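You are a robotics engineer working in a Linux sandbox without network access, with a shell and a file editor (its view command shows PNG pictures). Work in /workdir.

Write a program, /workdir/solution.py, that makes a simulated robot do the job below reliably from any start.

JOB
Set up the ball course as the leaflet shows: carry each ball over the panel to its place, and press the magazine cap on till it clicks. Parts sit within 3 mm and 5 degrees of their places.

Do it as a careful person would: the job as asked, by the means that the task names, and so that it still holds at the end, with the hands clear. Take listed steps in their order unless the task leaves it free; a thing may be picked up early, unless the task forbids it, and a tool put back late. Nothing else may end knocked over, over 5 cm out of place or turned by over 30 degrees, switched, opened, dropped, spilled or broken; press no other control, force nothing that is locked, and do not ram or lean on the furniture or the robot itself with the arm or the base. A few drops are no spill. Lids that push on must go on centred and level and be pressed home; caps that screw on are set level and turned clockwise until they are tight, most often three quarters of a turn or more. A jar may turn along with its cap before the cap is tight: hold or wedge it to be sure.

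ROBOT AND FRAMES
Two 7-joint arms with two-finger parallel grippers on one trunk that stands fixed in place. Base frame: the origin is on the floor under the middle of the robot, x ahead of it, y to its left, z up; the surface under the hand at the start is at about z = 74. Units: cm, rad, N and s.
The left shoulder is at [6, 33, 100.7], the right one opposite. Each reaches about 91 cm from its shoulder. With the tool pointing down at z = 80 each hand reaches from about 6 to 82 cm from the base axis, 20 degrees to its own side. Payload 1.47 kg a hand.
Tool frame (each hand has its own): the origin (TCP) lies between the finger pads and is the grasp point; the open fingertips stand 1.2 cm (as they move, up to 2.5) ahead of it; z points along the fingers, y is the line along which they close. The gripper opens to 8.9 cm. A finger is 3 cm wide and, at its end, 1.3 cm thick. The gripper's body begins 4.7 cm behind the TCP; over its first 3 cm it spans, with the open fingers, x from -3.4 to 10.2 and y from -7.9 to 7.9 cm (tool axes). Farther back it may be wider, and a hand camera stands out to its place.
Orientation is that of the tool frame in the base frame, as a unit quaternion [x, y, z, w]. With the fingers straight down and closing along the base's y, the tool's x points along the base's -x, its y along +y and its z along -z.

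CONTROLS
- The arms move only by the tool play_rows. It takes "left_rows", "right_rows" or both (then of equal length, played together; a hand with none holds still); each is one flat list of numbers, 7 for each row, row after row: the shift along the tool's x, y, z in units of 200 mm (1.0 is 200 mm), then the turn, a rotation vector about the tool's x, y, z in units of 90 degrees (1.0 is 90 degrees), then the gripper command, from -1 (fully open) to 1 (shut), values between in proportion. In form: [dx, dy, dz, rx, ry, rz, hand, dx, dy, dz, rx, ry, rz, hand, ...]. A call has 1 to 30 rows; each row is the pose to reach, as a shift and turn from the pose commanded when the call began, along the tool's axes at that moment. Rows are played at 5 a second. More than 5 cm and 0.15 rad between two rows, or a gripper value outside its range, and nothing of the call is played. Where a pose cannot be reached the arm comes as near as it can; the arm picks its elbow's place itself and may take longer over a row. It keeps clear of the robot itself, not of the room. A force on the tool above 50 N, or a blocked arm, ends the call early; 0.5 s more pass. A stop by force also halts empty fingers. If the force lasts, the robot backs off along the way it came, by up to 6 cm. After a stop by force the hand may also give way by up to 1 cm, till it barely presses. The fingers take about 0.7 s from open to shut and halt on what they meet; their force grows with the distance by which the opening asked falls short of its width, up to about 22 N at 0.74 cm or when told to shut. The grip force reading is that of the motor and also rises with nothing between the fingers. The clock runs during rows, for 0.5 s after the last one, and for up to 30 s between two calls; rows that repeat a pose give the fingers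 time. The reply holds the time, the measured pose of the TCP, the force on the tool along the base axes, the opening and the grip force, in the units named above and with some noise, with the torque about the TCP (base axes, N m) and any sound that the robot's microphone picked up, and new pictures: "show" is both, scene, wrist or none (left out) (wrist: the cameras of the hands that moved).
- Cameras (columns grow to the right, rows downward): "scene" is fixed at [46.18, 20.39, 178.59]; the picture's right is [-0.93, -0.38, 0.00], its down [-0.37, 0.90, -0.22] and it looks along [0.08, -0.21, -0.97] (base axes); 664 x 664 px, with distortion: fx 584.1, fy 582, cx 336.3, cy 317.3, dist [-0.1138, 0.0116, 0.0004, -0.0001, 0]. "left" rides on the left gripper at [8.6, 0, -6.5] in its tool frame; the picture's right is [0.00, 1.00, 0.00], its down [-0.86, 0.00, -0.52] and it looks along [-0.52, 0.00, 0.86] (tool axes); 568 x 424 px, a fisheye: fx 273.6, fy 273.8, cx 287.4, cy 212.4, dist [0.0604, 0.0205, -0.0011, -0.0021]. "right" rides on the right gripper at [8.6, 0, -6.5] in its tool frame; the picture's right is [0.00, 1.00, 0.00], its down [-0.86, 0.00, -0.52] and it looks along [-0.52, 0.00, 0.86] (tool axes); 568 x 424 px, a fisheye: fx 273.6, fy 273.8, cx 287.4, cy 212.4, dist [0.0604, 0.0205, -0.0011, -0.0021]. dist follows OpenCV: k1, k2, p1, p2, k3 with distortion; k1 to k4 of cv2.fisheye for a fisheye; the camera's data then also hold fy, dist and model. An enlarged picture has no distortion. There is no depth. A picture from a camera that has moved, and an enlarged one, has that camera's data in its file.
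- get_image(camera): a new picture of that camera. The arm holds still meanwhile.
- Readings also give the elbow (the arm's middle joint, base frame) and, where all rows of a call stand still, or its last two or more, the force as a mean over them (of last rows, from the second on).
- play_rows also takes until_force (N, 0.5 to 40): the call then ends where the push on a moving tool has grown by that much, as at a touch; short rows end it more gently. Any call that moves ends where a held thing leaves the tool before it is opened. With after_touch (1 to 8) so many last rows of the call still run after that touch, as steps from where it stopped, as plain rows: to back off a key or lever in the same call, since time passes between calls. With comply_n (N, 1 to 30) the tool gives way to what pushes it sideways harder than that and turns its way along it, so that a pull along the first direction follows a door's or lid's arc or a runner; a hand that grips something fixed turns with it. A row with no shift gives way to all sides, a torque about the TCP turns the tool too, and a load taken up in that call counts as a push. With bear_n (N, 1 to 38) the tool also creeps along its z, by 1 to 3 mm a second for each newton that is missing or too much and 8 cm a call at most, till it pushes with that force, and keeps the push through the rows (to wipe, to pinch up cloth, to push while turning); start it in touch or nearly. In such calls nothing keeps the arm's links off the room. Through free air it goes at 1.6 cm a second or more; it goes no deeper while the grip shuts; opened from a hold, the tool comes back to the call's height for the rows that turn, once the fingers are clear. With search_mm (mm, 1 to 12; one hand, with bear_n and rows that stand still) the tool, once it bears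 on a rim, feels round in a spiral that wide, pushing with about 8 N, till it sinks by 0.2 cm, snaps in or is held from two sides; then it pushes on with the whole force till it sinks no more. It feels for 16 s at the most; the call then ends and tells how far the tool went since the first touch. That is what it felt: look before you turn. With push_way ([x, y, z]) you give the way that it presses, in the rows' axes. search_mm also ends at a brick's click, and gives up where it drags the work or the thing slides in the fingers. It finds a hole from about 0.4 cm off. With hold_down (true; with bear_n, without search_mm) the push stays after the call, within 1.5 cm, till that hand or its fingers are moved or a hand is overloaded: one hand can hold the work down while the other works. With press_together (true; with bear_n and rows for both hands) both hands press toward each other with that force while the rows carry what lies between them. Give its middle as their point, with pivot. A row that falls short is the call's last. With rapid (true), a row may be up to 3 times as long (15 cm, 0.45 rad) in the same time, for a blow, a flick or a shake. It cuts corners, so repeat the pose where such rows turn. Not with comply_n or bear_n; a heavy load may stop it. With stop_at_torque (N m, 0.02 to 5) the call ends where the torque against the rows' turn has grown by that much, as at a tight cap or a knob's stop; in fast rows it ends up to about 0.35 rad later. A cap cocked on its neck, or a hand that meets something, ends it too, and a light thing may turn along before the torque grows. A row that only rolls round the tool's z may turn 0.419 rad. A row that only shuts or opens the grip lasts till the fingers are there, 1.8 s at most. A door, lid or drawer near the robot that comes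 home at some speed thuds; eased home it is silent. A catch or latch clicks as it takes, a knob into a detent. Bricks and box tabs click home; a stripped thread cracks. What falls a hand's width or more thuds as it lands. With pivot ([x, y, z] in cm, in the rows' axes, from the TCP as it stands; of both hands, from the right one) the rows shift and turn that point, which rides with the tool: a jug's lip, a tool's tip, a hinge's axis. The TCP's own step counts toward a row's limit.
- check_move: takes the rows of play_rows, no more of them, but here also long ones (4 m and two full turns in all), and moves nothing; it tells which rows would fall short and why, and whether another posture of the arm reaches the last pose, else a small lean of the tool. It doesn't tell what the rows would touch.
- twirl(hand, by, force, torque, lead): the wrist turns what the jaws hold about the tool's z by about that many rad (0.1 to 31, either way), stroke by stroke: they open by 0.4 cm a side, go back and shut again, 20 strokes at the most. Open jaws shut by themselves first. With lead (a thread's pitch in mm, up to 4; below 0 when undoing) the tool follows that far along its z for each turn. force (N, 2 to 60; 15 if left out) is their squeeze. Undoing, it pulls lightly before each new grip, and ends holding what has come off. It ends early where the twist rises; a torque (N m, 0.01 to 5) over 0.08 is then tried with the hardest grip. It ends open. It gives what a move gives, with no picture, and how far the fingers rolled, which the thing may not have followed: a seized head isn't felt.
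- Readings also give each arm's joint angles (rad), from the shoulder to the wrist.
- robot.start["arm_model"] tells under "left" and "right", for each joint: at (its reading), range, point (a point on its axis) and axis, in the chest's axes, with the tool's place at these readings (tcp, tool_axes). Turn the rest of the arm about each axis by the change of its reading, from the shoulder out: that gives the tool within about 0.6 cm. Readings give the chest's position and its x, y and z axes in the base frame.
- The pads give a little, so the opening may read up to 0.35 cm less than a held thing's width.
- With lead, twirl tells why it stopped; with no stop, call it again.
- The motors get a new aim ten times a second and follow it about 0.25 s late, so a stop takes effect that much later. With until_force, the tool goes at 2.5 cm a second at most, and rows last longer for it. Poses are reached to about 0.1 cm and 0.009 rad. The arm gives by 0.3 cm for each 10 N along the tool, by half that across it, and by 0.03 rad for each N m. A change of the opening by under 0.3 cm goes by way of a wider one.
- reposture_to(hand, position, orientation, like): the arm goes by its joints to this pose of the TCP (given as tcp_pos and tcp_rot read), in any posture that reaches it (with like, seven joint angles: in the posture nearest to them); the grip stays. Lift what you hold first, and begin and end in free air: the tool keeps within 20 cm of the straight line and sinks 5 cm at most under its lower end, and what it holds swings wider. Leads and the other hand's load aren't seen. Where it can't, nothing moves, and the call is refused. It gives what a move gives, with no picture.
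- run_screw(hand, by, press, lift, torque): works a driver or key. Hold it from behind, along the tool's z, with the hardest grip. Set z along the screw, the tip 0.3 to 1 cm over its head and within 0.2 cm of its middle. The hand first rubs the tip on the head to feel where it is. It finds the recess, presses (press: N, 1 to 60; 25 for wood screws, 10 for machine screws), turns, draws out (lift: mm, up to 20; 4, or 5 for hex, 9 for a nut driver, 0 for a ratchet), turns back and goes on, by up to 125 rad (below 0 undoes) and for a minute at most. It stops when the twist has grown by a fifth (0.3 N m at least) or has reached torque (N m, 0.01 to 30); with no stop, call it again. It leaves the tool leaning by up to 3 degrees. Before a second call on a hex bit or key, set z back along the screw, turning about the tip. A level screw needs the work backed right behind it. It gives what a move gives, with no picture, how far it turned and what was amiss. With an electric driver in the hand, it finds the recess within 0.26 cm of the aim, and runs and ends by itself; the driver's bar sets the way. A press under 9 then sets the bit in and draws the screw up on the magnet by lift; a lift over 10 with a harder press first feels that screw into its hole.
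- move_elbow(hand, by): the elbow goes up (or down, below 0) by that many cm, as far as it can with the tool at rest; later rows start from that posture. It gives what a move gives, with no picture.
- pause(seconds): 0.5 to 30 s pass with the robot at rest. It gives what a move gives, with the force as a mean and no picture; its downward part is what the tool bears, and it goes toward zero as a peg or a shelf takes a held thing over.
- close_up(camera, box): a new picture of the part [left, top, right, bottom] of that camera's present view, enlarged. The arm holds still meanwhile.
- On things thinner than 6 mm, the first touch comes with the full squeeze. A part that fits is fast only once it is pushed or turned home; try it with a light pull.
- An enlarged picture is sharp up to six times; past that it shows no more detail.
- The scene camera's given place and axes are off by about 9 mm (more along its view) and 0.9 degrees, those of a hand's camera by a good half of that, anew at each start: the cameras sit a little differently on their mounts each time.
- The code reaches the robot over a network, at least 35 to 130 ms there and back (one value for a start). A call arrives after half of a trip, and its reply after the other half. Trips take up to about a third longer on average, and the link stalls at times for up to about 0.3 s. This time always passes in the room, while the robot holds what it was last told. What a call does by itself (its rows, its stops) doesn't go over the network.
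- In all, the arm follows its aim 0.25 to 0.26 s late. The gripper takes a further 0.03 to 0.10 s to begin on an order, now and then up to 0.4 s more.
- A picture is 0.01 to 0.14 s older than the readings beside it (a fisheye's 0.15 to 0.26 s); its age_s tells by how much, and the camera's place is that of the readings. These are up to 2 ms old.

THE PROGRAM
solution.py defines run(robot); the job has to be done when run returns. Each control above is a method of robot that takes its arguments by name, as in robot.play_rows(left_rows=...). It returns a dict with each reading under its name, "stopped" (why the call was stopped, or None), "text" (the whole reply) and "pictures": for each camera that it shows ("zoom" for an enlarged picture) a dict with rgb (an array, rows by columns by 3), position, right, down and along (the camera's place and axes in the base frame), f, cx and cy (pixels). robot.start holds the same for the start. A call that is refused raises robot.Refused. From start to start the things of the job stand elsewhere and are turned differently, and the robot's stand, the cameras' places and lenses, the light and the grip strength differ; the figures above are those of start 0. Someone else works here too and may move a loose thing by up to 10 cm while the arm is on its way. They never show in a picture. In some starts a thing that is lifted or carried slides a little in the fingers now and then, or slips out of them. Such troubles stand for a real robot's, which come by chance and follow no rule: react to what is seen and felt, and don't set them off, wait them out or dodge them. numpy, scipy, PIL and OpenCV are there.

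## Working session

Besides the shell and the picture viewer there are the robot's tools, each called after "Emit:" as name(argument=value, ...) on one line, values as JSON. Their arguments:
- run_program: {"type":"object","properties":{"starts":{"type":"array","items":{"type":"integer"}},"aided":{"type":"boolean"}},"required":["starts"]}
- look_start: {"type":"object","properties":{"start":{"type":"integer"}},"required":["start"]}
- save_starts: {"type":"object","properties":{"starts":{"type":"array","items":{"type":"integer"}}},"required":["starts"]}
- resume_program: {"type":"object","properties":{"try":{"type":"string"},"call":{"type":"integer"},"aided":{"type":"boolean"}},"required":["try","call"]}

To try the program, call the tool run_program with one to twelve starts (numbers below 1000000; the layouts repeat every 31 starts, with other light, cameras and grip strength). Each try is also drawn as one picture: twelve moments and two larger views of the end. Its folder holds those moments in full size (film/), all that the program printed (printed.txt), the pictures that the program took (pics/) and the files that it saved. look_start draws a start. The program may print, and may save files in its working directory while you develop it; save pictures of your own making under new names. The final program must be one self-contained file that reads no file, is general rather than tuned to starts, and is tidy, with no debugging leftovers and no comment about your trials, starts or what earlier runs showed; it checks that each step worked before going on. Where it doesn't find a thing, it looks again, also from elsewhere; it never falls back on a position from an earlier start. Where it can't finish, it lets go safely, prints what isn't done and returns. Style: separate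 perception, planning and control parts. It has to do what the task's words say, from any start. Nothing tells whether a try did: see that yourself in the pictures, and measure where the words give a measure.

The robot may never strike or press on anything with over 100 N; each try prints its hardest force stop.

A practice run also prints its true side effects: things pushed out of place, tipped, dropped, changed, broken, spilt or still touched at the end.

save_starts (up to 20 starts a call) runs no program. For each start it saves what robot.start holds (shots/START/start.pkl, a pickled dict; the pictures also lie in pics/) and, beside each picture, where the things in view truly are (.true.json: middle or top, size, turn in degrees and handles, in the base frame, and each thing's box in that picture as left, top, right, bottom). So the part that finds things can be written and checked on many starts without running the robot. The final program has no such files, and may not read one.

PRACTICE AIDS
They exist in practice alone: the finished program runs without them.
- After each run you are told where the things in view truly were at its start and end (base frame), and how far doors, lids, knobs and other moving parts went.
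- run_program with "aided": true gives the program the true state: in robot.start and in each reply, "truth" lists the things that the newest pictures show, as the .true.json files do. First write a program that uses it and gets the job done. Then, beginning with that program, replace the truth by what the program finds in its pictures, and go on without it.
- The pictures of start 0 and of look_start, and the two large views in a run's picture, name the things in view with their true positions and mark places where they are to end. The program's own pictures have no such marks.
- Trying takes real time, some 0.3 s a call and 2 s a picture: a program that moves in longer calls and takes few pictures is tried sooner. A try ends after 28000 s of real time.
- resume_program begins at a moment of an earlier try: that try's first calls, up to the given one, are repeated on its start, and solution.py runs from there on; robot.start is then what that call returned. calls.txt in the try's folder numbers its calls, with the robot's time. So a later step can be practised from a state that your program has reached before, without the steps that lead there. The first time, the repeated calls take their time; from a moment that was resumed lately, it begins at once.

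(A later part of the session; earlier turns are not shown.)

```bash
cd /workdir && ls && ls src dev && wc -l src/*.py dev/*.py && cat build.sh
```

```text
build.sh
dev
pics
runs
shots
solution.py
src
src_v1
start0
v
dev:
G.pkl
G2.pkl
common.py
e1.py
e2.py
e3.py
e4.py
e5.py
e6.py
ed.py
fit0.py
layouts.py
lib0.py
m1.py
m2.py
m3.py
m4.py
m5.py
mont.py
rec.py
replay.py
showrec.py
t1.py
t10.py
t11.py
t12.py
t2.py
t3.py
t4.py
t5.py
t6.py
t7.py
t8.py
t9.py

src:
a_head.py
b_things.py
c_views.py
d_find.py
e_kin.py
f_plan.py
g_control.py
h_job.py
   221 src/a_head.py
   242 src/b_things.py
   292 src/c_views.py
   171 src/d_find.py
    82 src/e_kin.py
   308 src/f_plan.py
   102 src/g_control.py
   400 src/h_job.py
    80 dev/common.py
    23 dev/e1.py
    26 dev/e2.py
    19 dev/e3.py
    40 dev/e4.py
   109 dev/e5.py
    18 dev/e6.py
     5 dev/ed.py
    83 dev/fit0.py
    34 dev/layouts.py
    87 dev/lib0.py
    30 dev/m1.py
    22 dev/m2.py
    39 dev/m3.py
    37 dev/m4.py
    14 dev/m5.py
    16 dev/mont.py
    89 dev/rec.py
    15 dev/replay.py
    10 dev/showrec.py
    11 dev/t1.py
     8 dev/t10.py
     9 dev/t11.py
    14 dev/t12.py
    11 dev/t2.py
    13 dev/t3.py
    39 dev/t4.py
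    23 dev/t5.py
    13 dev/t6.py
    15 dev/t7.py
     6 dev/t8.py
    12 dev/t9.py
  2788 total
#!/bin/sh
cd /workdir
if [ "$1" = final ]; then cat src/[a-z]_*.py > solution.py; else cat src/[a-z]_*.py dev/rec.py > solution.py; fi
python3 -c "import ast;ast.parse(open('solution.py').read())"
```

```bash
cd /workdir && cat src/a_*.py src/b_*.py
```

```text
"""Sets up the ball course shown on the leaflet with a two-armed robot.

The file has five parts: geometry, perception, planning, control and the job itself.
Lengths are in cm, forces in N and angles in degrees unless a name says otherwise.
"""
import itertools
from functools import cached_property
from typing import NamedTuple

import cv2
import numpy as np
from scipy.linalg import block_diag
from scipy.spatial.transform import Rotation

# ======================================================================================
# Geometry
# ======================================================================================

X, Y, Z = np.eye(3)
TABLE = 74.0


def unit(v):
    v = np.asarray(v, float)
    return v / np.maximum(np.linalg.norm(v, axis=-1, keepdims=True), 1e-12)


def turn(axis, degrees):
    return Rotation.from_rotvec(np.radians(degrees) * np.asarray(axis, float)).as_matrix()


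def rotvec(matrix):
    return Rotation.from_matrix(matrix).as_rotvec()


def from_rotvec(vector):
    return Rotation.from_rotvec(vector).as_matrix()


def angle_between(a, b):
    return float(np.degrees(np.arccos(np.clip(unit(a) @ unit(b), -1, 1))))


def aligning(a, b):
    """The smallest rotation that takes direction a to direction b."""
    axis = np.cross(a, b)
    return turn(unit(axis if np.linalg.norm(axis) > 1e-9 else np.cross(a, [0.6, 0.8, 0.1])), angle_between(a, b))


def azimuth(v):
    return float(np.degrees(np.arctan2(v[1], v[0])))


def wrap(degrees, period=360.0):
    return (degrees + period / 2) % period - period / 2


def ramp(x, low, high):
    return np.clip((x - low) / (high - low), 0, 1)


class Pose:
    """A position p and a rotation R. Calling it takes points from its own frame outward."""

    def __init__(self, p=(0, 0, 0), R=np.eye(3)):
        self.p, self.R = np.array(p, float), np.array(R, float)

    def __call__(self, points):
        return np.asarray(points, float) @ self.R.T + self.p

    def __matmul__(self, other):
        return Pose(self(other.p), self.R @ other.R)

    def inverse(self):
        return Pose(-self.p @ self.R, self.R.T)

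    def shifted(self, shift):
        return Pose(self.p + shift, self.R)

    def near(self, other, cm, degrees):
        return np.linalg.norm(self.p - other.p) < cm and np.linalg.norm(rotvec(self.R.T @ other.R)) < np.radians(degrees)

    @property
    def axis(self):
        return self.R[:, 2]


class Solids(NamedTuple):
    """A union of boxes, cylinders and spheres; `curved` marks the axes along which each is round."""
    centre: np.ndarray
    axes: np.ndarray
    half: np.ndarray
    curved: np.ndarray

    def placed(self, pose):
        return Solids(pose(self.centre), pose.R @ self.axes, self.half, self.curved)

    def _local(self, points):
        return np.matmul(points[None] - self.centre[:, None], self.axes)

    def distance(self, points):
        """Signed distance from each point to the nearest surface."""
        p, curved = self._local(points), self.curved[:, None]
        radial = np.sqrt((p * p * curved).sum(-1)) - self.half[:, :1]
        radial[~self.curved[:, 0]] = -np.inf
        q = np.concatenate([np.where(curved, -np.inf, abs(p) - self.half[:, None]), radial[..., None]], -1)
        return (np.linalg.norm(np.maximum(q, 0), axis=-1) + np.minimum(q.max(-1), 0)).min(0)

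    def hides(self, points, eye, grow=-0.04):
        """Tells for each point whether a solid lies between it and the eye."""
        o = self._local(points)
        d = self._local(eye[None]) - o + 1e-9
        half, curved = self.half[:, None] + grow, self.curved[:, None]
        near, far = (-half - o) / d, (half - o) / d
        enter, leave = np.minimum(near, far).max(-1), np.maximum(near, far).min(-1)
        a, b = (d * d * curved).sum(-1) + 1e-12, (o * d * curved).sum(-1)
        root = np.sqrt(np.maximum(b * b - a * ((o * o * curved).sum(-1) - half[..., 0] ** 2), 0))
        enter, leave = np.maximum(enter, (-b - root) / a), np.minimum(leave, (-b + root) / a)
        return ((enter < leave) & (leave > 0) & (enter < 1)).any(0)

    def bounds(self):
        """The lowest and the highest corner of a box round them all."""
        spans = self.axes * self.half[:, None]
        extent = (abs(spans) * ~self.curved[:, None]).sum(-1) + np.linalg.norm(spans * self.curved[:, None], axis=-1)
        return (self.centre - extent).min(0), (self.centre + extent).max(0)

    def skin(self, spacing):
        """Points spread over the surfaces."""
        points = []
        for centre, axes, half, curved in zip(*self):
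            steps = [np.linspace(-1, 1, int(np.ceil(2 * h / spacing)) + 1) for h in half]
            grid = np.stack(np.meshgrid(*steps), -1).reshape(-1, 3)
            grid = grid[abs(grid).max(1) > 0.999]
            if curved.any():
                grid[:, curved] = unit(grid[:, curved]) * abs(grid[:, curved]).max(1, keepdims=True)
            points.append(grid * half @ axes.T + centre)
        return np.vstack(points)


def join(parts):
    """Joins named tuples of arrays field by field."""
    parts = list(parts)
    return type(parts[0])(*map(np.concatenate, zip(*parts)))


def box(x, y, z, curved=(False, False, False)):
    """A box given by its extent (from, to) along each axis."""
    extent = np.array([x, y, z], float)
    return Solids(extent.mean(1)[None], np.eye(3)[None], np.ptp(extent, axis=1)[None] / 2, np.array([curved]))


def cylinder(radius, z, at=(0, 0)):
    return box((at[0] - radius, at[0] + radius), (at[1] - radius, at[1] + radius), z, (True, True, False))


def sphere(radius):
    return box(*[(-radius, radius)] * 3, (True, True, True))


class Outline(NamedTuple):
    """Points on the edges of a thing, with the way the colour changes on leaving it (zero: any way)."""
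    point: np.ndarray
    tangent: np.ndarray
    outward: np.ndarray
    change: np.ndarray

    def where(self, keep):
        return Outline(*(field[keep] for field in self))


LEAVING = {None: (0, 0, 0), "white": (-1, -1, -1), "black": (1, 1, 1), "blue": (1, 0, -1), "red": (-2, 1, 1),
           "green": (1, -2, 1), "orange": (-1, 0, 1), "yellow": (-1, -1, 2), "tinted": (0, 1, 2)}


def outline(point, tangent, outward, colour):
    fields = (point, tangent, outward, unit(LEAVING[colour]))
    return Outline(*(np.broadcast_to(np.asarray(f, float), np.shape(point)) for f in fields))


def spokes(count):
    a = np.linspace(0, 2 * np.pi, count, endpoint=False)
    return np.column_stack([np.cos(a), np.sin(a), 0 * a])


def ring(radius, centre, colour=None, out=1, up=0, count=40):
    radial = spokes(count)
    return outline(centre + radius * radial, np.cross(Z, radial), out * radial + up * Z, colour)


def line(a, b, count, outward=Z, colour=None):
    a, b = np.array(a, float), np.array(b, float)
    return outline(a + np.outer((np.arange(count) + 0.5) / count, b - a), unit(b - a), outward, colour)


def flanks(radius, z, eye, colour=None, count=14):
    """The two sides of a cylinder about the z axis as the eye sees them."""
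    toward = unit(eye * [1, 1, 0])
    cos = min(radius / max(np.hypot(*eye[:2]), 1e-6), 1.0)
    sides = [cos * toward + s * np.sqrt(1 - cos * cos) * np.cross(Z, toward) for s in (-1, 1)]
    edges = join(line(radius * n + z[0] * Z, radius * n + z[1] * Z, count, n, colour) for n in sides)
    return edges.where(np.full(2 * count, cos < 0.8))


def end_silhouette(radius, z, up, eye, colour=None, count=40):
    """The part of a cylinder's end circle (up: 1 the top, -1 the foot) that borders on the background."""
    edges, radial = ring(radius, z * Z, colour, 1, up, count), spokes(count)
    sight = eye - edges.point
    return edges.where(((sight * radial).sum(1) > 0) != (up * sight[:, 2] > 0))


def box_silhouette(solid, eye, colour=None, spacing=0.5):
    centre, axes, half = solid.centre[0], solid.axes[0], solid.half[0]
    eye, edges = (eye - centre) @ axes, []
    for i, s, t in itertools.product(range(3), (-1, 1), (-1, 1)):
        j, k = (i + 1) % 3, (i + 2) % 3
        if (s * eye[j] > half[j]) != (t * eye[k] > half[k]):
            middle, along = centre + s * half[j] * axes[:, j] + t * half[k] * axes[:, k], half[i] * axes[:, i]
            count = max(3, int(2 * half[i] / spacing))
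            edges.append(line(middle - along, middle + along, count, s * axes[:, j] + t * axes[:, k], colour))
    return join(edges)


# The things. Each has its origin in the middle of its foot (a ball: at its centre) and its z axis up.

class Thing:
    """A loose thing, as perception and planning know it.

    `solids` is the room it takes, `cover` the part that hides its own edges, `marks` a list of
    (colour, weight, points) that tell it from its surroundings, and `rests` the ways it can lie on a level.
    """
    cover = None
    rests = [[Pose()]]
    reaches = (0.4, 0.25, 0.15, 0.1)
    trials = 3

    @cached_property
    def skin(self):
        return self.solids.skin(0.7 if self.solids.half.max() < 20 and self is not BINDER else 1.5)

    @cached_property
    def middle(self):
        return np.mean(self.solids.bounds(), axis=0)

    def __repr__(self):
        return self.name


class Panel(Thing):
    """The fixed base of the course: x runs from its blue front strip to the back, y to the magazine's end."""
    name = "panel"
    TOP, SOCKET_DEPTH = 3.0, 2.2
    TUBE_MOUTH = np.array([0, 11.5, TOP + 2.8])
    NEAR_MOUTH = np.array([-4, -11, TOP + 2.6])
    FAR_MOUTH = np.array([4, -11, TOP + 2.6])
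    GUIDE_MOUTH = np.array([0, 0, TOP + 4.0])
    BASE = box((-8, 8), (-17.4, 17.4), (0, TOP))
    SLATS = np.arange(-16, 17, 2.0)
    solids = join([BASE, box((-6, 6), (-19.3, 19.3), (0, 0.6)),
                   cylinder(3.08, (TOP, TUBE_MOUTH[2]), TUBE_MOUTH),
                   cylinder(1.37, (TOP, NEAR_MOUTH[2]), NEAR_MOUTH), cylinder(1.37, (TOP, FAR_MOUTH[2]), FAR_MOUTH),
                   box((-7.16, -5.26), (-0.98, 0.98), (TOP, GUIDE_MOUTH[2])),
                   box((5.26, 7.16), (-0.98, 0.98), (TOP, GUIDE_MOUTH[2]))])
    cover = solids

    def outline(self, eye):
        edges = [ring(3.08, self.TUBE_MOUTH, count=60), ring(2.53, self.TUBE_MOUTH, count=60)]
        edges += [ring(r, mouth, count=30) for mouth in (self.NEAR_MOUTH, self.FAR_MOUTH) for r in (1.37, 0.98)]
        top = self.GUIDE_MOUTH[2]
        for s in (-1, 1):
            edges.append(line((7.16 * s, -0.8, top), (7.16 * s, 0.8, top), 10))
            for t in (-1, 1):
                edges.append(line((7.0 * s, 0.98 * t, top), (5.4 * s, 0.98 * t, top), 6))
                edges.append(line((5.26 * s, 0.6 * t, top), (5.26 * s, 0.9 * t, top), 3))
        for y in self.SLATS:
            away = 1 if y > eye[1] else -1
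            edges.append(line((-7.4, y + 0.75 * away, self.TOP), (7.8, y + 0.75 * away, self.TOP), 8, away * Y, "white"))
            edges.append(line((-7.63, y - 0.6, self.TOP), (-7.63, y + 0.6, self.TOP), 3, X, "blue"))
            edges.append(line((7.97, y - 0.6, self.TOP), (7.97, y + 0.6, self.TOP), 2))
        return join(edges)

    def brightness(self, x, y):
        """How light the top is at the given places, against the table."""
        grey = np.ones_like(x)
        on = (abs(x) < 8) & (abs(y) < 17.4)
        grey[on & ((abs(wrap(y, 2.0)) > 0.75) | (abs(y) > 16.75))] = 0.2
        grey[on & (x < -7.63)] = 0.5
        grey[np.hypot(abs(x) - 4, y - self.FAR_MOUTH[1]) < 2.1] = 0.2
        grey[np.hypot(x, y - self.TUBE_MOUTH[1]) < 3.2] = 1.0
        return grey



def turned(rest, period=360, step=10):
    return [Pose(R=turn(Z, yaw)) @ rest for yaw in range(0, period, step)]


def on_axis(heights):
    return np.outer(heights, Z)


def grid(x, y, z):
    return np.array(list(itertools.product(x, y, z)), float)


class Ball(Thing):
    RADIUS, width = 1.9, 3.8
    solids = sphere(RADIUS)
    rests = [[Pose(RADIUS * Z)]]

    def __init__(self, colour):
        self.name, self.colour = colour + " ball", colour
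        self.marks = [(colour, 1, np.vstack([0 * Z, 1.1 * spokes(8)])), (colour, -1, 3.2 * spokes(12))]

    def outline(self, eye):
        share, facing = self.RADIUS / np.linalg.norm(eye), aligning(Z, eye)
        edges = ring(self.RADIUS * np.sqrt(1 - share ** 2), self.RADIUS * share * Z, None if self.colour == "white" else self.colour, count=48)
        return edges._replace(**{key: getattr(edges, key) @ facing.T for key in ("point", "tangent", "outward")})


class Cap(Thing):
    name = "cap"
    RADIUS, HEIGHT, SKIRT, width = 2.75, 1.8, 0.8, 5.5
    solids = cylinder(RADIUS, (0, HEIGHT))
    marks = [("blue", 1, np.vstack([0 * Z, 2 * spokes(10)]) + Z), ("blue", -1, 4.2 * spokes(12) + Z)]

    def outline(self, eye):
        return join([end_silhouette(self.RADIUS - 0.05, self.HEIGHT - 0.05, 1, eye, "blue", 60),
                     end_silhouette(self.RADIUS, 0.05, -1, eye, "blue", 60), flanks(self.RADIUS, (0.3, 1.5), eye, "blue", 4)])


class Tube(Thing):
    name = "tube"
    RADIUS, HEIGHT, BAND, width = 2.34, 12.2, (10.2, 11.0), 4.68
    solids = cylinder(RADIUS, (0, HEIGHT))
    marks = [("azure", 1.0, RADIUS * spokes(16) + 10.6 * Z), ("beige", 0.7, on_axis(np.arange(2, 9))),
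             ("beige", -0.5, np.vstack([5.5 * spokes(8) + 3 * Z, 5.5 * spokes(8) + 7 * Z])), ("azure", -0.5, on_axis([3, 5]))]

    def outline(self, eye):
        return join([ring(self.RADIUS + 0.02, self.BAND[0] * Z, "blue", 0, -1), ring(self.RADIUS + 0.02, self.BAND[1] * Z, "blue", 0, 1),
                     flanks(self.RADIUS, (0.5, 9.8), eye, "tinted"), end_silhouette(self.RADIUS, 0, -1, eye, "tinted"),
                     end_silhouette(self.RADIUS, self.HEIGHT, 1, eye, "tinted")])


class Stand(Thing):
    STEM, CUP, HOLLOW, CUP_HEIGHT, width = 0.79, 2.1, 1.3, 1.2, 4.2
    trials = 12

    def __init__(self, name, height, cup_colour):
        self.name, self.height, self.neck, self.cup_colour = name, height, height - self.CUP_HEIGHT, cup_colour
        self.solids = self.cover = join([cylinder(self.STEM, (0, self.neck)), cylinder(self.CUP, (self.neck, height))])
        stem, cup = np.arange(0.5, self.neck - 0.9), 1.5 * spokes(8) + (height - 0.6) * Z
        self.marks = [("azure", 1.5, on_axis(stem)), ("azure", -1, np.vstack([2.2 * spokes(8) + 2 * Z, on_axis([-1.5, height + 1])])),
                      (cup_colour, 0.4, cup)]
        lean = 90 - np.degrees(np.arctan2(self.CUP - self.STEM, self.neck))
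        self.rests = [[Pose()], turned(Pose((-height / 2, 0, self.STEM * np.sin(np.radians(lean))), turn(Y, lean)))]

    def outline(self, eye):
        colour = "white" if self.cup_colour == "white" else None
        return join([ring(self.CUP, self.height * Z, count=48), ring(self.HOLLOW, self.height * Z, count=24),
                     end_silhouette(self.CUP, self.neck, -1, eye), flanks(self.CUP, (self.neck + 0.2, self.height - 0.2), eye, colour, 3),
                     flanks(self.STEM, (0.3, self.neck - 0.2), eye, "blue", int(3 * self.neck)),
                     end_silhouette(self.STEM, 0.03, -1, eye, "blue", 20)])


class Plate(Thing):
    name = "hurdle plate"
    HEIGHT, width = 8.5, 0.6
    solids = box((-6, 6), (-0.3, 0.3), (0, HEIGHT))
    marks = [("yellow", 1, grid(np.arange(-5, 5.1, 2), [0], [2, 4, 5.5, 8.2])),
             ("yellow", -1, np.vstack([grid([-8, 8], [0], [4, 8]), grid([-4, 0, 4], [-5, 5], [8])]))]
    rests = [turned(Pose(), 180, 6)]

    def outline(self, eye):
        tops = [line((-6, 0.3 * s, self.HEIGHT), (6, 0.3 * s, self.HEIGHT), 24, s * Y - Z, "white") for s in (-1, 1) if s * eye[1] > 1]
        return join([box_silhouette(self.solids, eye, "yellow"), *tops])


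class PartsRack(Thing):
    name = "parts rack"
    BASE = box((-13, 13), (-3, 3), (0, 0.8))
    SOCKETS, SLOT = (-10.0, -3.5), Pose((7, 0, 0.8))
    solids = join([BASE, box((3, 11), (-1.1, 1.1), (0, 2.2)), *(cylinder(1.45, (0, 2.6), (x, 0)) for x in SOCKETS)])
    cover = solids
    marks = [("grey", 1, grid(np.arange(-12, 12.1, 3), [-2.2, 2.2], [0.5])),
             ("grey", -1, np.vstack([grid(np.arange(-12, 12.1, 4), [-4.5, 4.5], [0.5]), grid([-14.5, 14.5], [-2, 0, 2], [0.5])]))]
    rests = [turned(Pose(), 360, 4)]
    reaches = (1.0, 0.6, 0.3, 0.15)

    def outline(self, eye):
        return join([box_silhouette(self.BASE, eye, "black", 1.0),
                     *(ring(r, (x, 0, 2.6), count=20) for x in self.SOCKETS for r in (0.95, 1.4))])


class BallRack(Thing):
    name = "ball rack"
    BASE = box((-6.8, 6.8), (-10.2, 10.2), (0, 0.5))
    solids = join([BASE, *(cylinder(1.75, (0, 1.1), at) for at in grid((-3.4, 3.4), (-6.8, 0, 6.8), [0]))])
    marks = [("blue", 1, grid([-6, -2, 2, 6], [-9.4, -5, 0, 5, 9.4], [0.5])),
             ("blue", -1, np.vstack([grid([-8, 8], [-9, -3, 3, 9], [0.5]), grid([-5, 0, 5], [-11.5, 11.5], [0.5])]))]
    rests = [turned(Pose(), 180, 4)]
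    reaches = (1.0, 0.6, 0.3, 0.15)

    def outline(self, eye):
        return box_silhouette(self.BASE, eye, "blue", 1.0)


class Binder(Thing):
    name = "binder"
    solids = box((-14.25, 14.25), (-3.9, 3.9), (0, 31.8))
    marks = [("blue", 1, grid([-13.5, -7, 0, 7, 13.5], [-3.3, 3.3], [0.5, 4, 10])),
             ("blue", -0.7, grid([-12, -4, 4, 12], [-5, 5], [0])), ("blue", -0.3, grid([-15.5, 15.5], [-2, 2], [0, 4]))]
    rests = [turned(Pose(), 180, 6)]
    reaches = (1.0, 0.6, 0.3, 0.15)

    def outline(self, eye):
        return box_silhouette(self.solids, eye, "blue", 1.5)


class Leaflet(Thing):
    """A card folded like a tent; its origin is the middle of the printed side's lower edge, x pointing to the back."""
    name = "leaflet"
    LEAN, LENGTH = 27.0, 29.7
    FACE = Pose(R=turn(Y, LEAN))
    SHEET = box((0, 0.1), (-21, 21), (0, LENGTH)).placed(FACE)
    solids = join([box((0, 1), (-21, 21), (0, LENGTH)).placed(FACE), box((8, 19.3), (-21, 21), (0, 20))])
    marks = [("white", 1, FACE(grid([0], np.arange(-20, 20.1, 4), [1, 4, 8]))),
             ("white", -1, np.vstack([grid([-1.5], np.arange(-20, 20.1, 5), [0]), FACE(grid([0], [-22.5, 22.5], [1, 4, 8]))]))]
    rests = [turned(Pose(), 360, 4)]
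    reaches = (1.0, 0.6, 0.3, 0.15)

    def outline(self, eye):
        return box_silhouette(self.SHEET, eye, "white", 1.5)


PANEL, PLATE, TUBE, CAP = Panel(), Plate(), Tube(), Cap()
SHORT_STAND, TALL_STAND = Stand("short stand", 6.8, "grey"), Stand("tall stand", 10.8, "white")
BLACK, WHITE, RED, ORANGE, GREEN = (Ball(colour) for colour in ("black", "white", "red", "orange", "green"))
PARTS = (PLATE, TUBE, TALL_STAND, SHORT_STAND, CAP, BLACK, WHITE, RED, ORANGE, GREEN)
PARTS_RACK, BALL_RACK, LEAFLET, BINDER = PartsRack(), BallRack(), Leaflet(), Binder()

# The gripper, in the tool frame.

OPEN = 8.9
CAMERA_MOUNT = Pose((8.62, 0, -6.46), [[0, -0.856, -0.517], [1, 0, 0], [0, -0.517, 0.856]])
HAND_BODY = join([box((-3.2, 3.2), (-5.1, 5.1), (-15.5, -4.7)), box((-0.8, 0.8), (-8.7, 8.7), (-9, -4.7)),
                  box((-5.6, -3.2), (-1.8, 1.8), (-12, -8.3)), box((7.4, 11.2), (-1.5, 1.5), (-10.2, -6)),
                  box((3.2, 7.4), (-0.8, 0.8), (-13, -9.5)), cylinder(4.6, (-29, -15.5))])


def tip_reach(opening):
    """How far the fingertips stand ahead of the TCP; the linkage swings them forward as they close."""
    return float(np.sqrt(5.5 ** 2 - (opening / 2 - 0.9) ** 2) - 3.0)


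def fingers(opening):
    tip, gap, parts = tip_reach(opening), opening / 2, []
    for s in (-1, 1):
        parts += [box((-1.55, 1.55), (s * gap, s * (gap + 0.7)), (tip - 4.2, tip)),
                  box((-0.9, 0.9), (s * gap, s * (gap + 1.3)), (tip - 4.2, tip - 0.5)),
                  box((-1.2, 1.2), (s * gap, s * (gap + 2.6)), (tip - 5.0, tip - 3.7)),
                  box((-1.2, 1.2), (s * gap, s * (gap + 3.3)), (tip - 7.4, tip - 5.0))]
    return join(parts)
```

```bash
cd /workdir && cat src/c_*.py src/d_*.py
```

```text
# ======================================================================================
# Perception
# ======================================================================================

class Camera:
    """What is learnt about one camera: how it sits on its mount, and how its data differ from the arm's."""

    def __init__(self, name):
        self.name = name
        self.fault = Pose()
        self.offsets = []
        self.table_colour = None

    def note(self, given, tool):
        expected = tool @ CAMERA_MOUNT
        self.offsets.append(np.r_[expected.p - given.p, rotvec(expected.R @ given.R.T)])

    def true_pose(self, given):
        if self.offsets:
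            offset = np.mean(self.offsets, axis=0)
            given = Pose(given.p + offset[:3], from_rotvec(offset[3:]) @ given.R)
        return given @ self.fault


class View:
    """A picture with its camera. A hand's view also knows where its own fingers and the other hand were."""

    def __init__(self, picture, camera, tool=None, opening=OPEN, other_hand=()):
        self.camera, self.lens, self.rgb = camera, picture, picture["rgb"]
        axes = np.column_stack([picture["right"], picture["down"], picture["along"]])
        self.given = Pose(picture["position"], Rotation.from_matrix(axes).as_matrix())
        self.smooth = cv2.GaussianBlur(self.rgb.astype(np.float32), (0, 0), 0.7)
        self.f, self.size = picture["f"], np.array(self.rgb.shape[1::-1])
        self.tool, self.opening, self.plain = tool, opening, picture.get("dist") is not None
        self.hand = None
        if tool is not None:
            camera.note(self.given, tool)
            self.hand = join([fingers(opening), box((-3, 3), (-8.7, 8.7), (-9, -4.7))]).placed(tool)
            self.screens = join([self.hand, *other_hand])
        self.cache = {}

    @property
    def pose(self):
        return self.camera.true_pose(self.given)

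    def project(self, points):
        local = self.pose.inverse()(points)
        x, y, z = local[..., 0], local[..., 1], local[..., 2]
        k = self.lens.get("dist")
        if k is not None and self.lens["model"] == "fisheye":
            r = np.hypot(x, y) + 1e-9
            t = np.arctan2(r, z)
            scale = np.where(t < 1.25, t * np.polyval([*k[3::-1], 1], t * t), 9.0) / r
            u, v = x * scale, y * scale
        else:
            u, v = x / np.maximum(z, 1e-3), y / np.maximum(z, 1e-3)
            if k is not None:
                r2 = np.minimum(u * u + v * v, 2.0)
                scale = np.polyval([k[4], k[1], k[0], 1], r2)
                u, v = (u * scale + 2 * k[2] * u * v + k[3] * (r2 + 2 * u * u),
                        v * scale + 2 * k[3] * u * v + k[2] * (r2 + 2 * v * v))
        return np.stack([self.lens["cx"] + self.f * u, self.lens["cy"] + self.lens.get("fy", self.f) * v], -1)

    def framed(self, pixels, margin=3):
        return ((pixels > margin) & (pixels < self.size - 1 - margin)).all(-1)

    def sees(self, points):
        seen = self.framed(self.project(points))
        return seen if self.hand is None else seen & ~self.screens.hides(points, self.pose.p, grow=0.12)

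    def room_mask(self):
        """1 where the picture shows the room, 0 on its border, its dark corners and the hand's own fingers."""
        mask = np.zeros(self.rgb.shape[:2], np.uint8)
        mask[1:-1, 1:-1] = 1
        if self.lens.get("model") == "fisheye":
            rows, columns = np.indices(mask.shape)
            mask[np.hypot(columns - self.lens["cx"], rows - self.lens["cy"]) > 1.1 * self.f] = 0
        if self.hand is not None:
            for i in range(len(self.hand.centre)):
                pixels = self.project(Solids(*(field[i:i + 1] for field in self.hand)).skin(2.0))
                cv2.fillConvexPoly(mask, cv2.convexHull(np.clip(pixels, -3000, 3000).astype(np.int32)), 0)
        return cv2.erode(mask, np.ones((5, 5)))

    def slopes(self, blur):
        """The picture's change along its rows and its columns, over about that many pixels, without soft shading."""
        blur = max(1, round(blur))
        if blur not in self.cache:
            soft = cv2.GaussianBlur(self.smooth, (0, 0), 0.8 * blur) - cv2.GaussianBlur(self.smooth, (0, 0), 3 * blur)
            self.cache[blur] = [cv2.Sobel(soft, -1, *order, scale=blur / 8) for order in ((1, 0), (0, 1))]
        return self.cache[blur]

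    def scale_at(self, point):
        """Pixels for each cm."""
        return self.f / np.linalg.norm(point - self.pose.p)

    @staticmethod
    def sample(image, pixels):
        pixels = np.clip(pixels, -9, 9999).astype(np.float32)
        return cv2.remap(image, pixels[..., 0], pixels[..., 1], cv2.INTER_LINEAR, borderMode=cv2.BORDER_REPLICATE)

    def plan_view(self, frame, half, per_cm):
        """The picture's brightness laid out on the xy plane of a frame, and where that plane is in the picture."""
        x, y = (np.arange(-round(h * per_cm), round(h * per_cm) + 1) / per_cm for h in half)
        pixels = self.project(frame(np.stack(np.meshgrid(x, y, [0], indexing="ij"), -1)[:, :, 0]))
        blur = max(0.3, 0.4 * self.scale_at(frame.p) / per_cm)
        return self.sample(cv2.GaussianBlur(self.smooth.mean(-1), (0, 0), blur), pixels), self.framed(pixels)


class Matches(NamedTuple):
    """Edge points of a model (in its own frame) and the picture's edges that were found for them."""
    view: View
    point: np.ndarray
    pixel: np.ndarray
    normal: np.ndarray
    tolerance: float
    sought: int


def visible_edges(thing, pose, view, blockers=None):
    """The thing's edge points that the view shows, with their pixels and the edges' normals there."""
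    eye = pose.inverse()(view.pose.p)
    edges = thing.outline(eye)
    edges = edges.where(view.sees(pose(edges.point)))
    if thing.cover is not None:
        edges = edges.where(~thing.cover.hides(edges.point, eye))
    if blockers is not None:
        edges = edges.where(~blockers.hides(pose(edges.point), view.pose.p))
    pixel, ahead, outside = (view.project(pose(edges.point + 0.01 * step)) for step in (0, edges.tangent, edges.outward))
    normal = unit(ahead - pixel)[:, ::-1] * [1, -1]
    return edges, pixel, normal * np.where(((outside - pixel) * normal).sum(1) < 0, -1, 1)[:, None]


def slide_to_edges(thing, pose, views, blockers, slack, axes=(X, Y)):
    """Shifts the pose along two axes, by up to `slack` cm, till the pictures' edges lie best on the thing's.

    Returns how strong they are there, and the pose.
    """
    step = np.clip(3 / min(view.scale_at(pose.p) for view in views), 0.08, 0.22)
    steps = step * np.arange(-round(slack / step), round(slack / step) + 1)
    shifts = np.array(list(itertools.product(steps, steps))) @ np.array(axes)
    votes, voters = -1e-6 * np.linalg.norm(shifts, axis=1), 20
    for view in views:
        edges, pixel, normal = visible_edges(thing, pose, view, blockers)
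        if len(pixel):
            few = slice(None, None, 1 + len(pixel) // 70)
            pixels = view.project(pose(edges.point[few])[:, None] + shifts)
            du, dv = (view.sample(slope, pixels) for slope in view.slopes(0.64 * step * view.scale_at(pose.p)))
            nu, nv, change = normal[few, 0, None, None], normal[few, 1, None, None], edges.change[few, None]
            across, along = nu * du + nv * dv, nu * dv - nv * du
            strength = np.where(change.any(-1), (across * change).sum(-1) - abs((along * change).sum(-1)),
                                np.linalg.norm(across, axis=-1) - np.linalg.norm(along, axis=-1))
            votes, voters = votes + np.tanh(np.maximum(strength, 0) / 5).sum(0), voters + len(strength)
    return votes.max() / voters, pose.shifted(shifts[votes.argmax()])


def match_edges(thing, pose, view, reach, blockers=None):
    """Seeks each visible edge point of the thing in the picture, up to `reach` cm across its edge."""
    edges, pixel, normal = visible_edges(thing, pose, view, blockers)
    if not len(pixel):
        return Matches(view, edges.point, pixel, normal, 1.0, 0)
    span, along = max(2, round(reach * view.scale_at(pose.p))), normal[:, ::-1] * [1, -1]
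    steps = np.arange(-span - 1, span + 1.1, 0.5)
    across = pixel[:, None] + steps[:, None] * normal[:, None]
    before, middle, after = (view.sample(view.smooth, across + s * along[:, None]) for s in (-1.5, 0, 1.5))
    profile = (before + middle + after) / 3
    slope, steps = profile[:, 2:] - profile[:, :-2], steps[1:-1]
    signed = np.einsum("nsc,nc->ns", slope, edges.change)
    strength = np.where(edges.change.any(1)[:, None], np.maximum(signed, 0), np.linalg.norm(slope, axis=-1))
    crosswise = np.linalg.norm(after - before, axis=-1)[:, 1:-1] / 3

    inner = strength[:, 1:-1]
    peak = (inner >= strength[:, :-2]) & (inner > strength[:, 2:]) & (inner > 3)
    peak &= inner > 1.4 * cv2.blur(strength, (17, 1))[:, 1:-1]
    peak &= crosswise[:, 1:-1] < 0.6 * np.linalg.norm(slope, axis=-1)[:, 1:-1]
    merit = peak * np.sqrt(inner) * np.exp(-(steps[1:-1] / span) ** 2)
    best, row = merit.argmax(1) + 1, np.arange(len(pixel))
    a, b, c = (strength[row, best + i] for i in (-1, 0, 1))
    shift = steps[best] + 0.25 * (a - c) / np.minimum(a - 2 * b + c, -1e-6)
    found = peak.any(1)
    return Matches(view, edges.point[found], (pixel + shift[:, None] * normal)[found], normal[found],
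                   max(0.5, span / 5), len(pixel))


def edge_errors(matches, pose):
    return ((matches.view.project(pose(matches.point)) - matches.pixel) * matches.normal).sum(1)


class Spread(NamedTuple):
    """How far a pose may be off: cm along and degrees about three axes."""
    shift: tuple
    swing: tuple
    axes: np.ndarray = np.eye(3)

    def stiffness(self):
        return block_diag(*(self.axes / np.square(reach) @ self.axes.T for reach in (self.shift, np.radians(self.swing))))


ON_LEVEL = Spread((1, 1, 0.001), (0.01, 0.01, 10))
STANDING = Spread((1, 1, 0.01), (0.25, 0.25, 10))
FREE = Spread((1, 1, 1), (5, 5, 5))
ON_MOUNT = Spread((0.7, 0.7, 0.7), (0.9, 0.9, 0.9))


def adjust(all_matches, pose, spread, cameras=(), rounds=4):
    """Moves the pose, and the given cameras on their mounts, till the matched edges meet."""
    start, count = pose, 6 * (1 + len(cameras))
    stiffness = block_diag(spread.stiffness(), *[ON_MOUNT.stiffness()] * len(cameras))
    for _ in range(rounds):
        moved = [np.r_[pose.p - start.p, rotvec(pose.R @ start.R.T)]]
        moved += [np.r_[c.fault.p, rotvec(c.fault.R)] for c in cameras]
        normal_matrix, gradient = stiffness, stiffness @ np.concatenate(moved)
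        for m in all_matches:
            points, eye = pose(m.point), m.view.pose
            pixels = m.view.project(points + 0.01 * np.vstack([np.zeros(3), np.eye(3)])[:, None])
            error = ((pixels[0] - m.pixel) * m.normal).sum(1) / m.tolerance
            pull = ((pixels[1:] - pixels[0]) * m.normal).sum(-1).T / (0.01 * m.tolerance)
            jacobian = np.zeros((len(points), count))
            jacobian[:, :6] = np.hstack([pull, np.cross(points - pose.p, pull)])
            if m.view.camera in cameras:
                i = 6 + 6 * cameras.index(m.view.camera)
                jacobian[:, i:i + 6] = -np.hstack([pull @ eye.R, np.cross(points - eye.p, pull) @ eye.R])
            weighted = jacobian.T / (1 + error ** 2)
            normal_matrix, gradient = normal_matrix + weighted @ jacobian, gradient + weighted @ error
        step = -np.linalg.solve(normal_matrix, gradient).reshape(-1, 6)
        pose = Pose(pose.p + step[0, :3], from_rotvec(step[0, 3:]) @ pose.R)
        for camera, s in zip(cameras, step[1:]):
            camera.fault = camera.fault @ Pose(s[:3], from_rotvec(s[3:]))
    return pose


def fit(thing, pose, views, spread=FREE, reaches=(0.5, 0.3, 0.15, 0.08), blockers=None):
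    """Refines a pose on the thing's edges. Returns it with the share of the edge points that it explains."""
    for reach in reaches:
        matches = [match_edges(thing, pose, view, reach, blockers) for view in views]
        pose = adjust(matches, pose, spread)
    explained = sum((abs(edge_errors(m, pose)) < max(1.0, 0.04 * m.view.scale_at(pose.p))).sum() for m in matches)
    return pose, explained / max(sum(m.sought for m in matches), 25)


def rough_panel(views):
    """Finds the panel to within a few cm by its stripes. Returns its pose and the share of it that shows stripes."""
    per_cm, best = 3, (None, 0.0)
    for yaw in range(-40, 41, 8):
        frame = Pose((55, 0, TABLE + Panel.TOP), turn(Z, yaw))
        stripes = 0
        for view in views:
            grey, framed = view.plan_view(frame, (40, 55), per_cm)
            grey = np.log(grey + 10)
            wave = (grey - cv2.blur(grey, (2 * per_cm, 1))) * np.exp(1j * np.pi * np.arange(grey.shape[1]) / per_cm)
            energy = np.hypot(*(cv2.GaussianBlur(part, (0, 0), 1.5 * per_cm) for part in (wave.real, wave.imag)))
            stripes = np.maximum(stripes, ramp(energy, 0.03, 0.12) * framed)
        share = cv2.blur(stripes, (34 * per_cm + 1, 16 * per_cm + 1))
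        i, j = np.unravel_index(share.argmax(), share.shape)
        if share[i, j] > best[1]:
            best = Pose(frame((i / per_cm - 40, j / per_cm - 55, -Panel.TOP)), frame.R), float(share[i, j])
    return best


def panel_in_view(view, guess):
    """The panel's pose as one uncalibrated view shows it, and how well the edges fit."""
    per_cm, slack, best = 5, 7, (-1.0, guess)
    x, y = np.meshgrid(*(np.arange(-h * per_cm, h * per_cm + 1) / per_cm for h in (10, 20)), indexing="ij")
    template = cv2.GaussianBlur(PANEL.brightness(x, y).astype(np.float32), (0, 0), 1.2)
    for yaw in np.arange(-9, 9.1, 1.5):
        frame = Pose(guess((0, 0, Panel.TOP)), guess.R @ turn(Z, yaw))
        grey, _ = view.plan_view(frame, (10 + slack, 20 + slack), per_cm)
        _, score, _, (j, i) = cv2.minMaxLoc(cv2.matchTemplate(grey, template, cv2.TM_CCOEFF_NORMED))
        if score > best[0]:
            best = score, Pose(frame((i / per_cm - slack, j / per_cm - slack, -Panel.TOP)), frame.R)
    trials = [fit(PANEL, best[1] @ Pose(slip * Y), [view], Spread((1, 1, 1), (1, 1, 3)), (0.6, 0.4, 0.25, 0.15, 0.08))
              for slip in (0, -2, 2)]
    return max(trials, key=lambda trial: trial[1])


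def calibrate(views, guess):
    """Finds the panel's pose and each camera's place on its mount from views of the panel.

    Returns the pose and the views that agree with it.
    """
    matches = []
    for view in views:
        pose, share = panel_in_view(view, guess)
        if share > 0.45:
            matches.append(match_edges(PANEL, pose, view, 0.08))
    cameras = list({m.view.camera: None for m in matches})
    pose = guess
    for tolerance in (30, 8, 2):
        pose = adjust([m._replace(tolerance=tolerance) for m in matches], pose, ON_LEVEL._replace(shift=(5, 5, 0.001)), cameras)
    pose = adjust([match_edges(PANEL, pose, m.view, 0.08) for m in matches], pose, ON_LEVEL, cameras)
    return pose, [m.view for m in matches if np.median(abs(edge_errors(m, pose))) < 1.0]



HUES = {"red": (2, 14, 0.5), "orange": (27, 11, 0.55), "yellow": (48, 11, 0.35), "green": (136, 30, 0.4),
        "azure": (203, 12, 0.2), "blue": (224, 11, 0.38)}
COLOURS = (*HUES, "black", "white", "grey", "beige")


def colour_maps(view, panel):
    """For each pixel: how well it fits each colour, judged against the table's, and lastly whether it shows the room."""
    if "colours" not in view.cache:
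        points = panel(grid(np.arange(-20, 21, 1.5), np.arange(-45, 41, 1.5), [0]))
        points = points[PANEL.solids.placed(panel).distance(points) > 2]
        points = points[view.sees(points)]
        if len(points) > 250 or view.camera.table_colour is None:
            view.camera.table_colour = np.median(view.sample(view.smooth, view.project(points)[None])[0], axis=0)
        hue, saturation, value = cv2.split(cv2.cvtColor(view.smooth / np.float32(view.camera.table_colour), cv2.COLOR_RGB2HSV))
        bright = min(1.2, 240 / view.camera.table_colour.max())
        lit, neutral = ramp(value, 0.2, 0.35), 1 - ramp(saturation, 0.15, 0.3)
        maps = [(1 - ramp(abs(wrap(hue - middle)), 0.6 * width, 1.2 * width)) * ramp(saturation, 0.6 * least, 1.2 * least) * lit
                for middle, width, least in HUES.values()]
        maps += [1 - ramp(value, 0.3, 0.45), ramp(value, 0.3 + 0.7 * bright - 0.08, bright + 0.03) * neutral,
                 ramp(value, 0.3, 0.45) * (1 - ramp(value, 0.8, 0.95)) * neutral,
                 (1 - ramp(abs(hue - 42), 15, 30)) * ramp(saturation, 0.04, 0.1) * neutral * ramp(value, 0.4, 0.55) * (1 - ramp(value, 1.0, 1.1))]
        room = view.room_mask()
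        view.cache["colours"] = (255 * np.stack([*maps, np.ones_like(hue)], -1) * room[..., None]).astype(np.uint8)
    return view.cache["colours"]


def colours_at(views, panel, points):
    """The mean fit of each colour at the points, over the views that show them."""
    total = np.zeros((*points.shape[:-1], len(COLOURS) + 1), np.float32)
    for view in views:
        u, v = np.moveaxis(np.clip(view.project(points).round(), 0, view.size - 1).astype(int), -1, 0)
        total += colour_maps(view, panel)[v, u]
    return total[..., :-1] / np.maximum(total[..., -1:], 255 * min(2, len(views)))


class Sighting(NamedTuple):
    pose: Pose
    edges: float
    colours: float

    @property
    def score(self):
        return self.edges * max(self.colours, 0.1) ** 0.5

    @property
    def sure(self):
        return self.edges > 0.62 or self.edges > 0.4 and self.colours > 0.3


class Table:
    """Where everything was last seen. A thing in a hand, or one that is lost, has no entry."""

    def __init__(self, panel, poses=()):
        self.panel, self.poses = panel, {PANEL: panel, **dict(poses)}

    def solids(self, without=()):
        return join(thing.solids.placed(pose) for thing, pose in self.poses.items() if thing not in without)

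    def with_thing(self, thing, pose):
        return Table(self.panel, {**self.poses, thing: pose})

    def levels(self, point):
        """The heights above the table at which a part may rest there: several near a rack's edge or if a rack is not known."""
        levels = [0.0]
        for carrier in (PANEL, PARTS_RACK, BALL_RACK):
            half = carrier.BASE.half[0]
            outside = (abs(self.poses[carrier].inverse()(point)) - half)[:2].max() if carrier in self.poses else 0.0
            if outside < -1.0:
                return [2 * half[2]]
            if outside < 1.0:
                levels.append(2 * half[2])
        return levels

    def crowded(self, thing, pose):
        """Tells whether the thing would stick deep in another one."""
        return self.solids(without=[thing]).distance(pose(thing.solids.centre)).min() < -0.1

    def shows(self, thing, view):
        """Tells whether enough of the thing's edges would be in the view to miss it there."""
        pose = self.poses[thing]
        edges = visible_edges(thing, pose, view, self.solids(without=[thing, TUBE]))[0]
        return len(edges.point) > 0.6 * len(thing.outline(pose.inverse()(view.pose.p)).point)

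    def examine(self, thing, guesses, views, slack, spread=ON_LEVEL, axes=(X, Y), reaches=None):
        """Fits the thing near the best of some poses, and tells how well its edges and colours show there."""
        blockers = self.solids(without=[thing, TUBE])
        trials = [slide_to_edges(thing, pose, views, blockers, slack, axes) for pose in guesses]
        reaches = reaches or (thing.reaches if all(view.plain for view in views) else (0.15, 0.12, 0.1, 0.08))
        pose, edges = fit(thing, max(trials, key=lambda trial: trial[0])[1], views, spread, reaches, blockers)
        colours = sum(weight * colours_at(views, self.panel, pose(points))[:, COLOURS.index(colour)].mean()
                      for colour, weight, points in thing.marks)
        return Sighting(pose, float(edges), float(colours))

    def examine_held(self, thing, grip, views):
        """Like examine, for a thing between the fingers of the first view's hand.

        It may have slid along the pads and swung about their middle.
        """
        tool, pads = views[0].tool, Pose(tip_reach(thing.width) / 2 * Z)
        spread = Spread((0.5, 0.05, 0.5), (0.4, 4, 0.4), tool.R)
        kept = self.examine(thing, [tool @ grip], views, 0, spread)
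        swings = (0,) if isinstance(thing, Ball) else (0, -3, 3, -6, 6, -10, 10, -14, 14, -19, 19, -25, 25)
        guesses = [tool @ pads @ Pose(R=turn(Y, swing)) @ pads.inverse() @ grip for swing in swings]
        slid = self.examine(thing, guesses, views, 1.3, spread, tool.R.T[::2])
        return slid if slid.edges > max(kept.edges + 0.1, 0.4) else kept

    def colour_of(self, view, points):
        """Tells black and red from a ball that is neither."""
        fits = dict(zip(COLOURS, colours_at([view], self.panel, points).mean(0)))
        return "red" if fits["red"] > 0.4 else "black" if fits["black"] > 0.5 else "white"


class Search:
    """Seeks things in a patch of the table: first by their colours, level by level, then by their edges."""
    STEP = 0.5

    def __init__(self, table, views, middle, half):
        self.table, self.views, self.layers = table, views, {}
        x, y = (m + np.arange(-h, h + 0.01, self.STEP) for m, h in zip(middle, half))
        self.floor = grid(x, y, [TABLE]).reshape(len(x), len(y), 3)
        self.on_panel = PANEL.BASE.placed(table.panel).distance(self.floor.reshape(-1, 3) + Z).reshape(len(x), len(y)) < 0

    def layer(self, height):
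        level = round(max(height, 0) / self.STEP)
        if level not in self.layers:
            colours = colours_at(self.views, self.table.panel, self.floor + level * self.STEP * Z)
            self.layers[level] = np.ascontiguousarray(np.moveaxis(colours, -1, 0))
        return self.layers[level]

    def colour_score(self, thing, rest):
        total, (rows, columns) = np.zeros(self.floor.shape[:2], np.float32), self.floor.shape[:2]
        for colour, weight, points in thing.marks:
            for x, y, z in rest(points):
                i, j = round(x / self.STEP), round(y / self.STEP)
                source = self.layer(z)[COLOURS.index(colour), max(i, 0):max(rows + i, 0), max(j, 0):max(columns + j, 0)]
                total[max(-i, 0):, max(-j, 0):][:source.shape[0], :source.shape[1]] += weight / len(points) * source
        return total

    def guesses(self, thing, rests):
        """For a few places where the colours speak for the thing, the poses among these rests that suit them best."""
        scores = np.array([self.colour_score(thing, rest) * ~self.on_panel for rest in rests])
        if thing in PARTS and self.on_panel.any():
            scores += [self.colour_score(thing, rest.shifted(Panel.TOP * Z)) * self.on_panel for rest in rests]
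        best, places = scores.max(0), []
        tops = np.argwhere((best >= cv2.dilate(best, np.ones((9, 9)))) & (best > max(0.1, 0.3 * best.max())))
        for i, j in sorted(tops, key=lambda at: -best[tuple(at)])[:30]:
            window = np.s_[max(i - 4, 0):i + 5, max(j - 4, 0):j + 5]
            nearby, floor = scores[(..., *window)].reshape(len(rests), -1), self.floor[window].reshape(-1, 3)
            poses = [rests[k].shifted(floor[nearby[k].argmax()]) for k in np.argsort(-nearby.max(1))[:thing.trials]]
            if thing in PARTS:
                poses = [pose.shifted(level * Z) for pose in poses for level in self.table.levels(pose(thing.middle))]
            if len(places) < 4 and not all(self.table.crowded(thing, pose) for pose in poses):
                places.append(poses)
        return places

    def find(self, thing, hints=()):
        """The thing's pose, or None where it does not show well enough. Hints are poses to try first."""
        best = None
        seeds = (poses for rests in thing.rests for poses in self.guesses(thing, rests))
        for poses in itertools.chain(([hint] for hint in hints), seeds):
            sighting = self.table.examine(thing, poses, self.views, 2.42 if len(poses) < 6 else 1.54)
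            if thing in PARTS and len(self.views) > 2 and 0.15 < sighting.edges:
                freed = self.table.examine(thing, [sighting.pose], self.views, 0, FREE, reaches=(0.9, 0.6, *thing.reaches))
                sighting = freed if freed.edges > sighting.edges + 0.1 else sighting
            if best is None or sighting.score > best.score:
                best = sighting
            if best.edges > 0.6 and best.colours > 0.35:
                break
        return best.pose if best and best.sure else None
```

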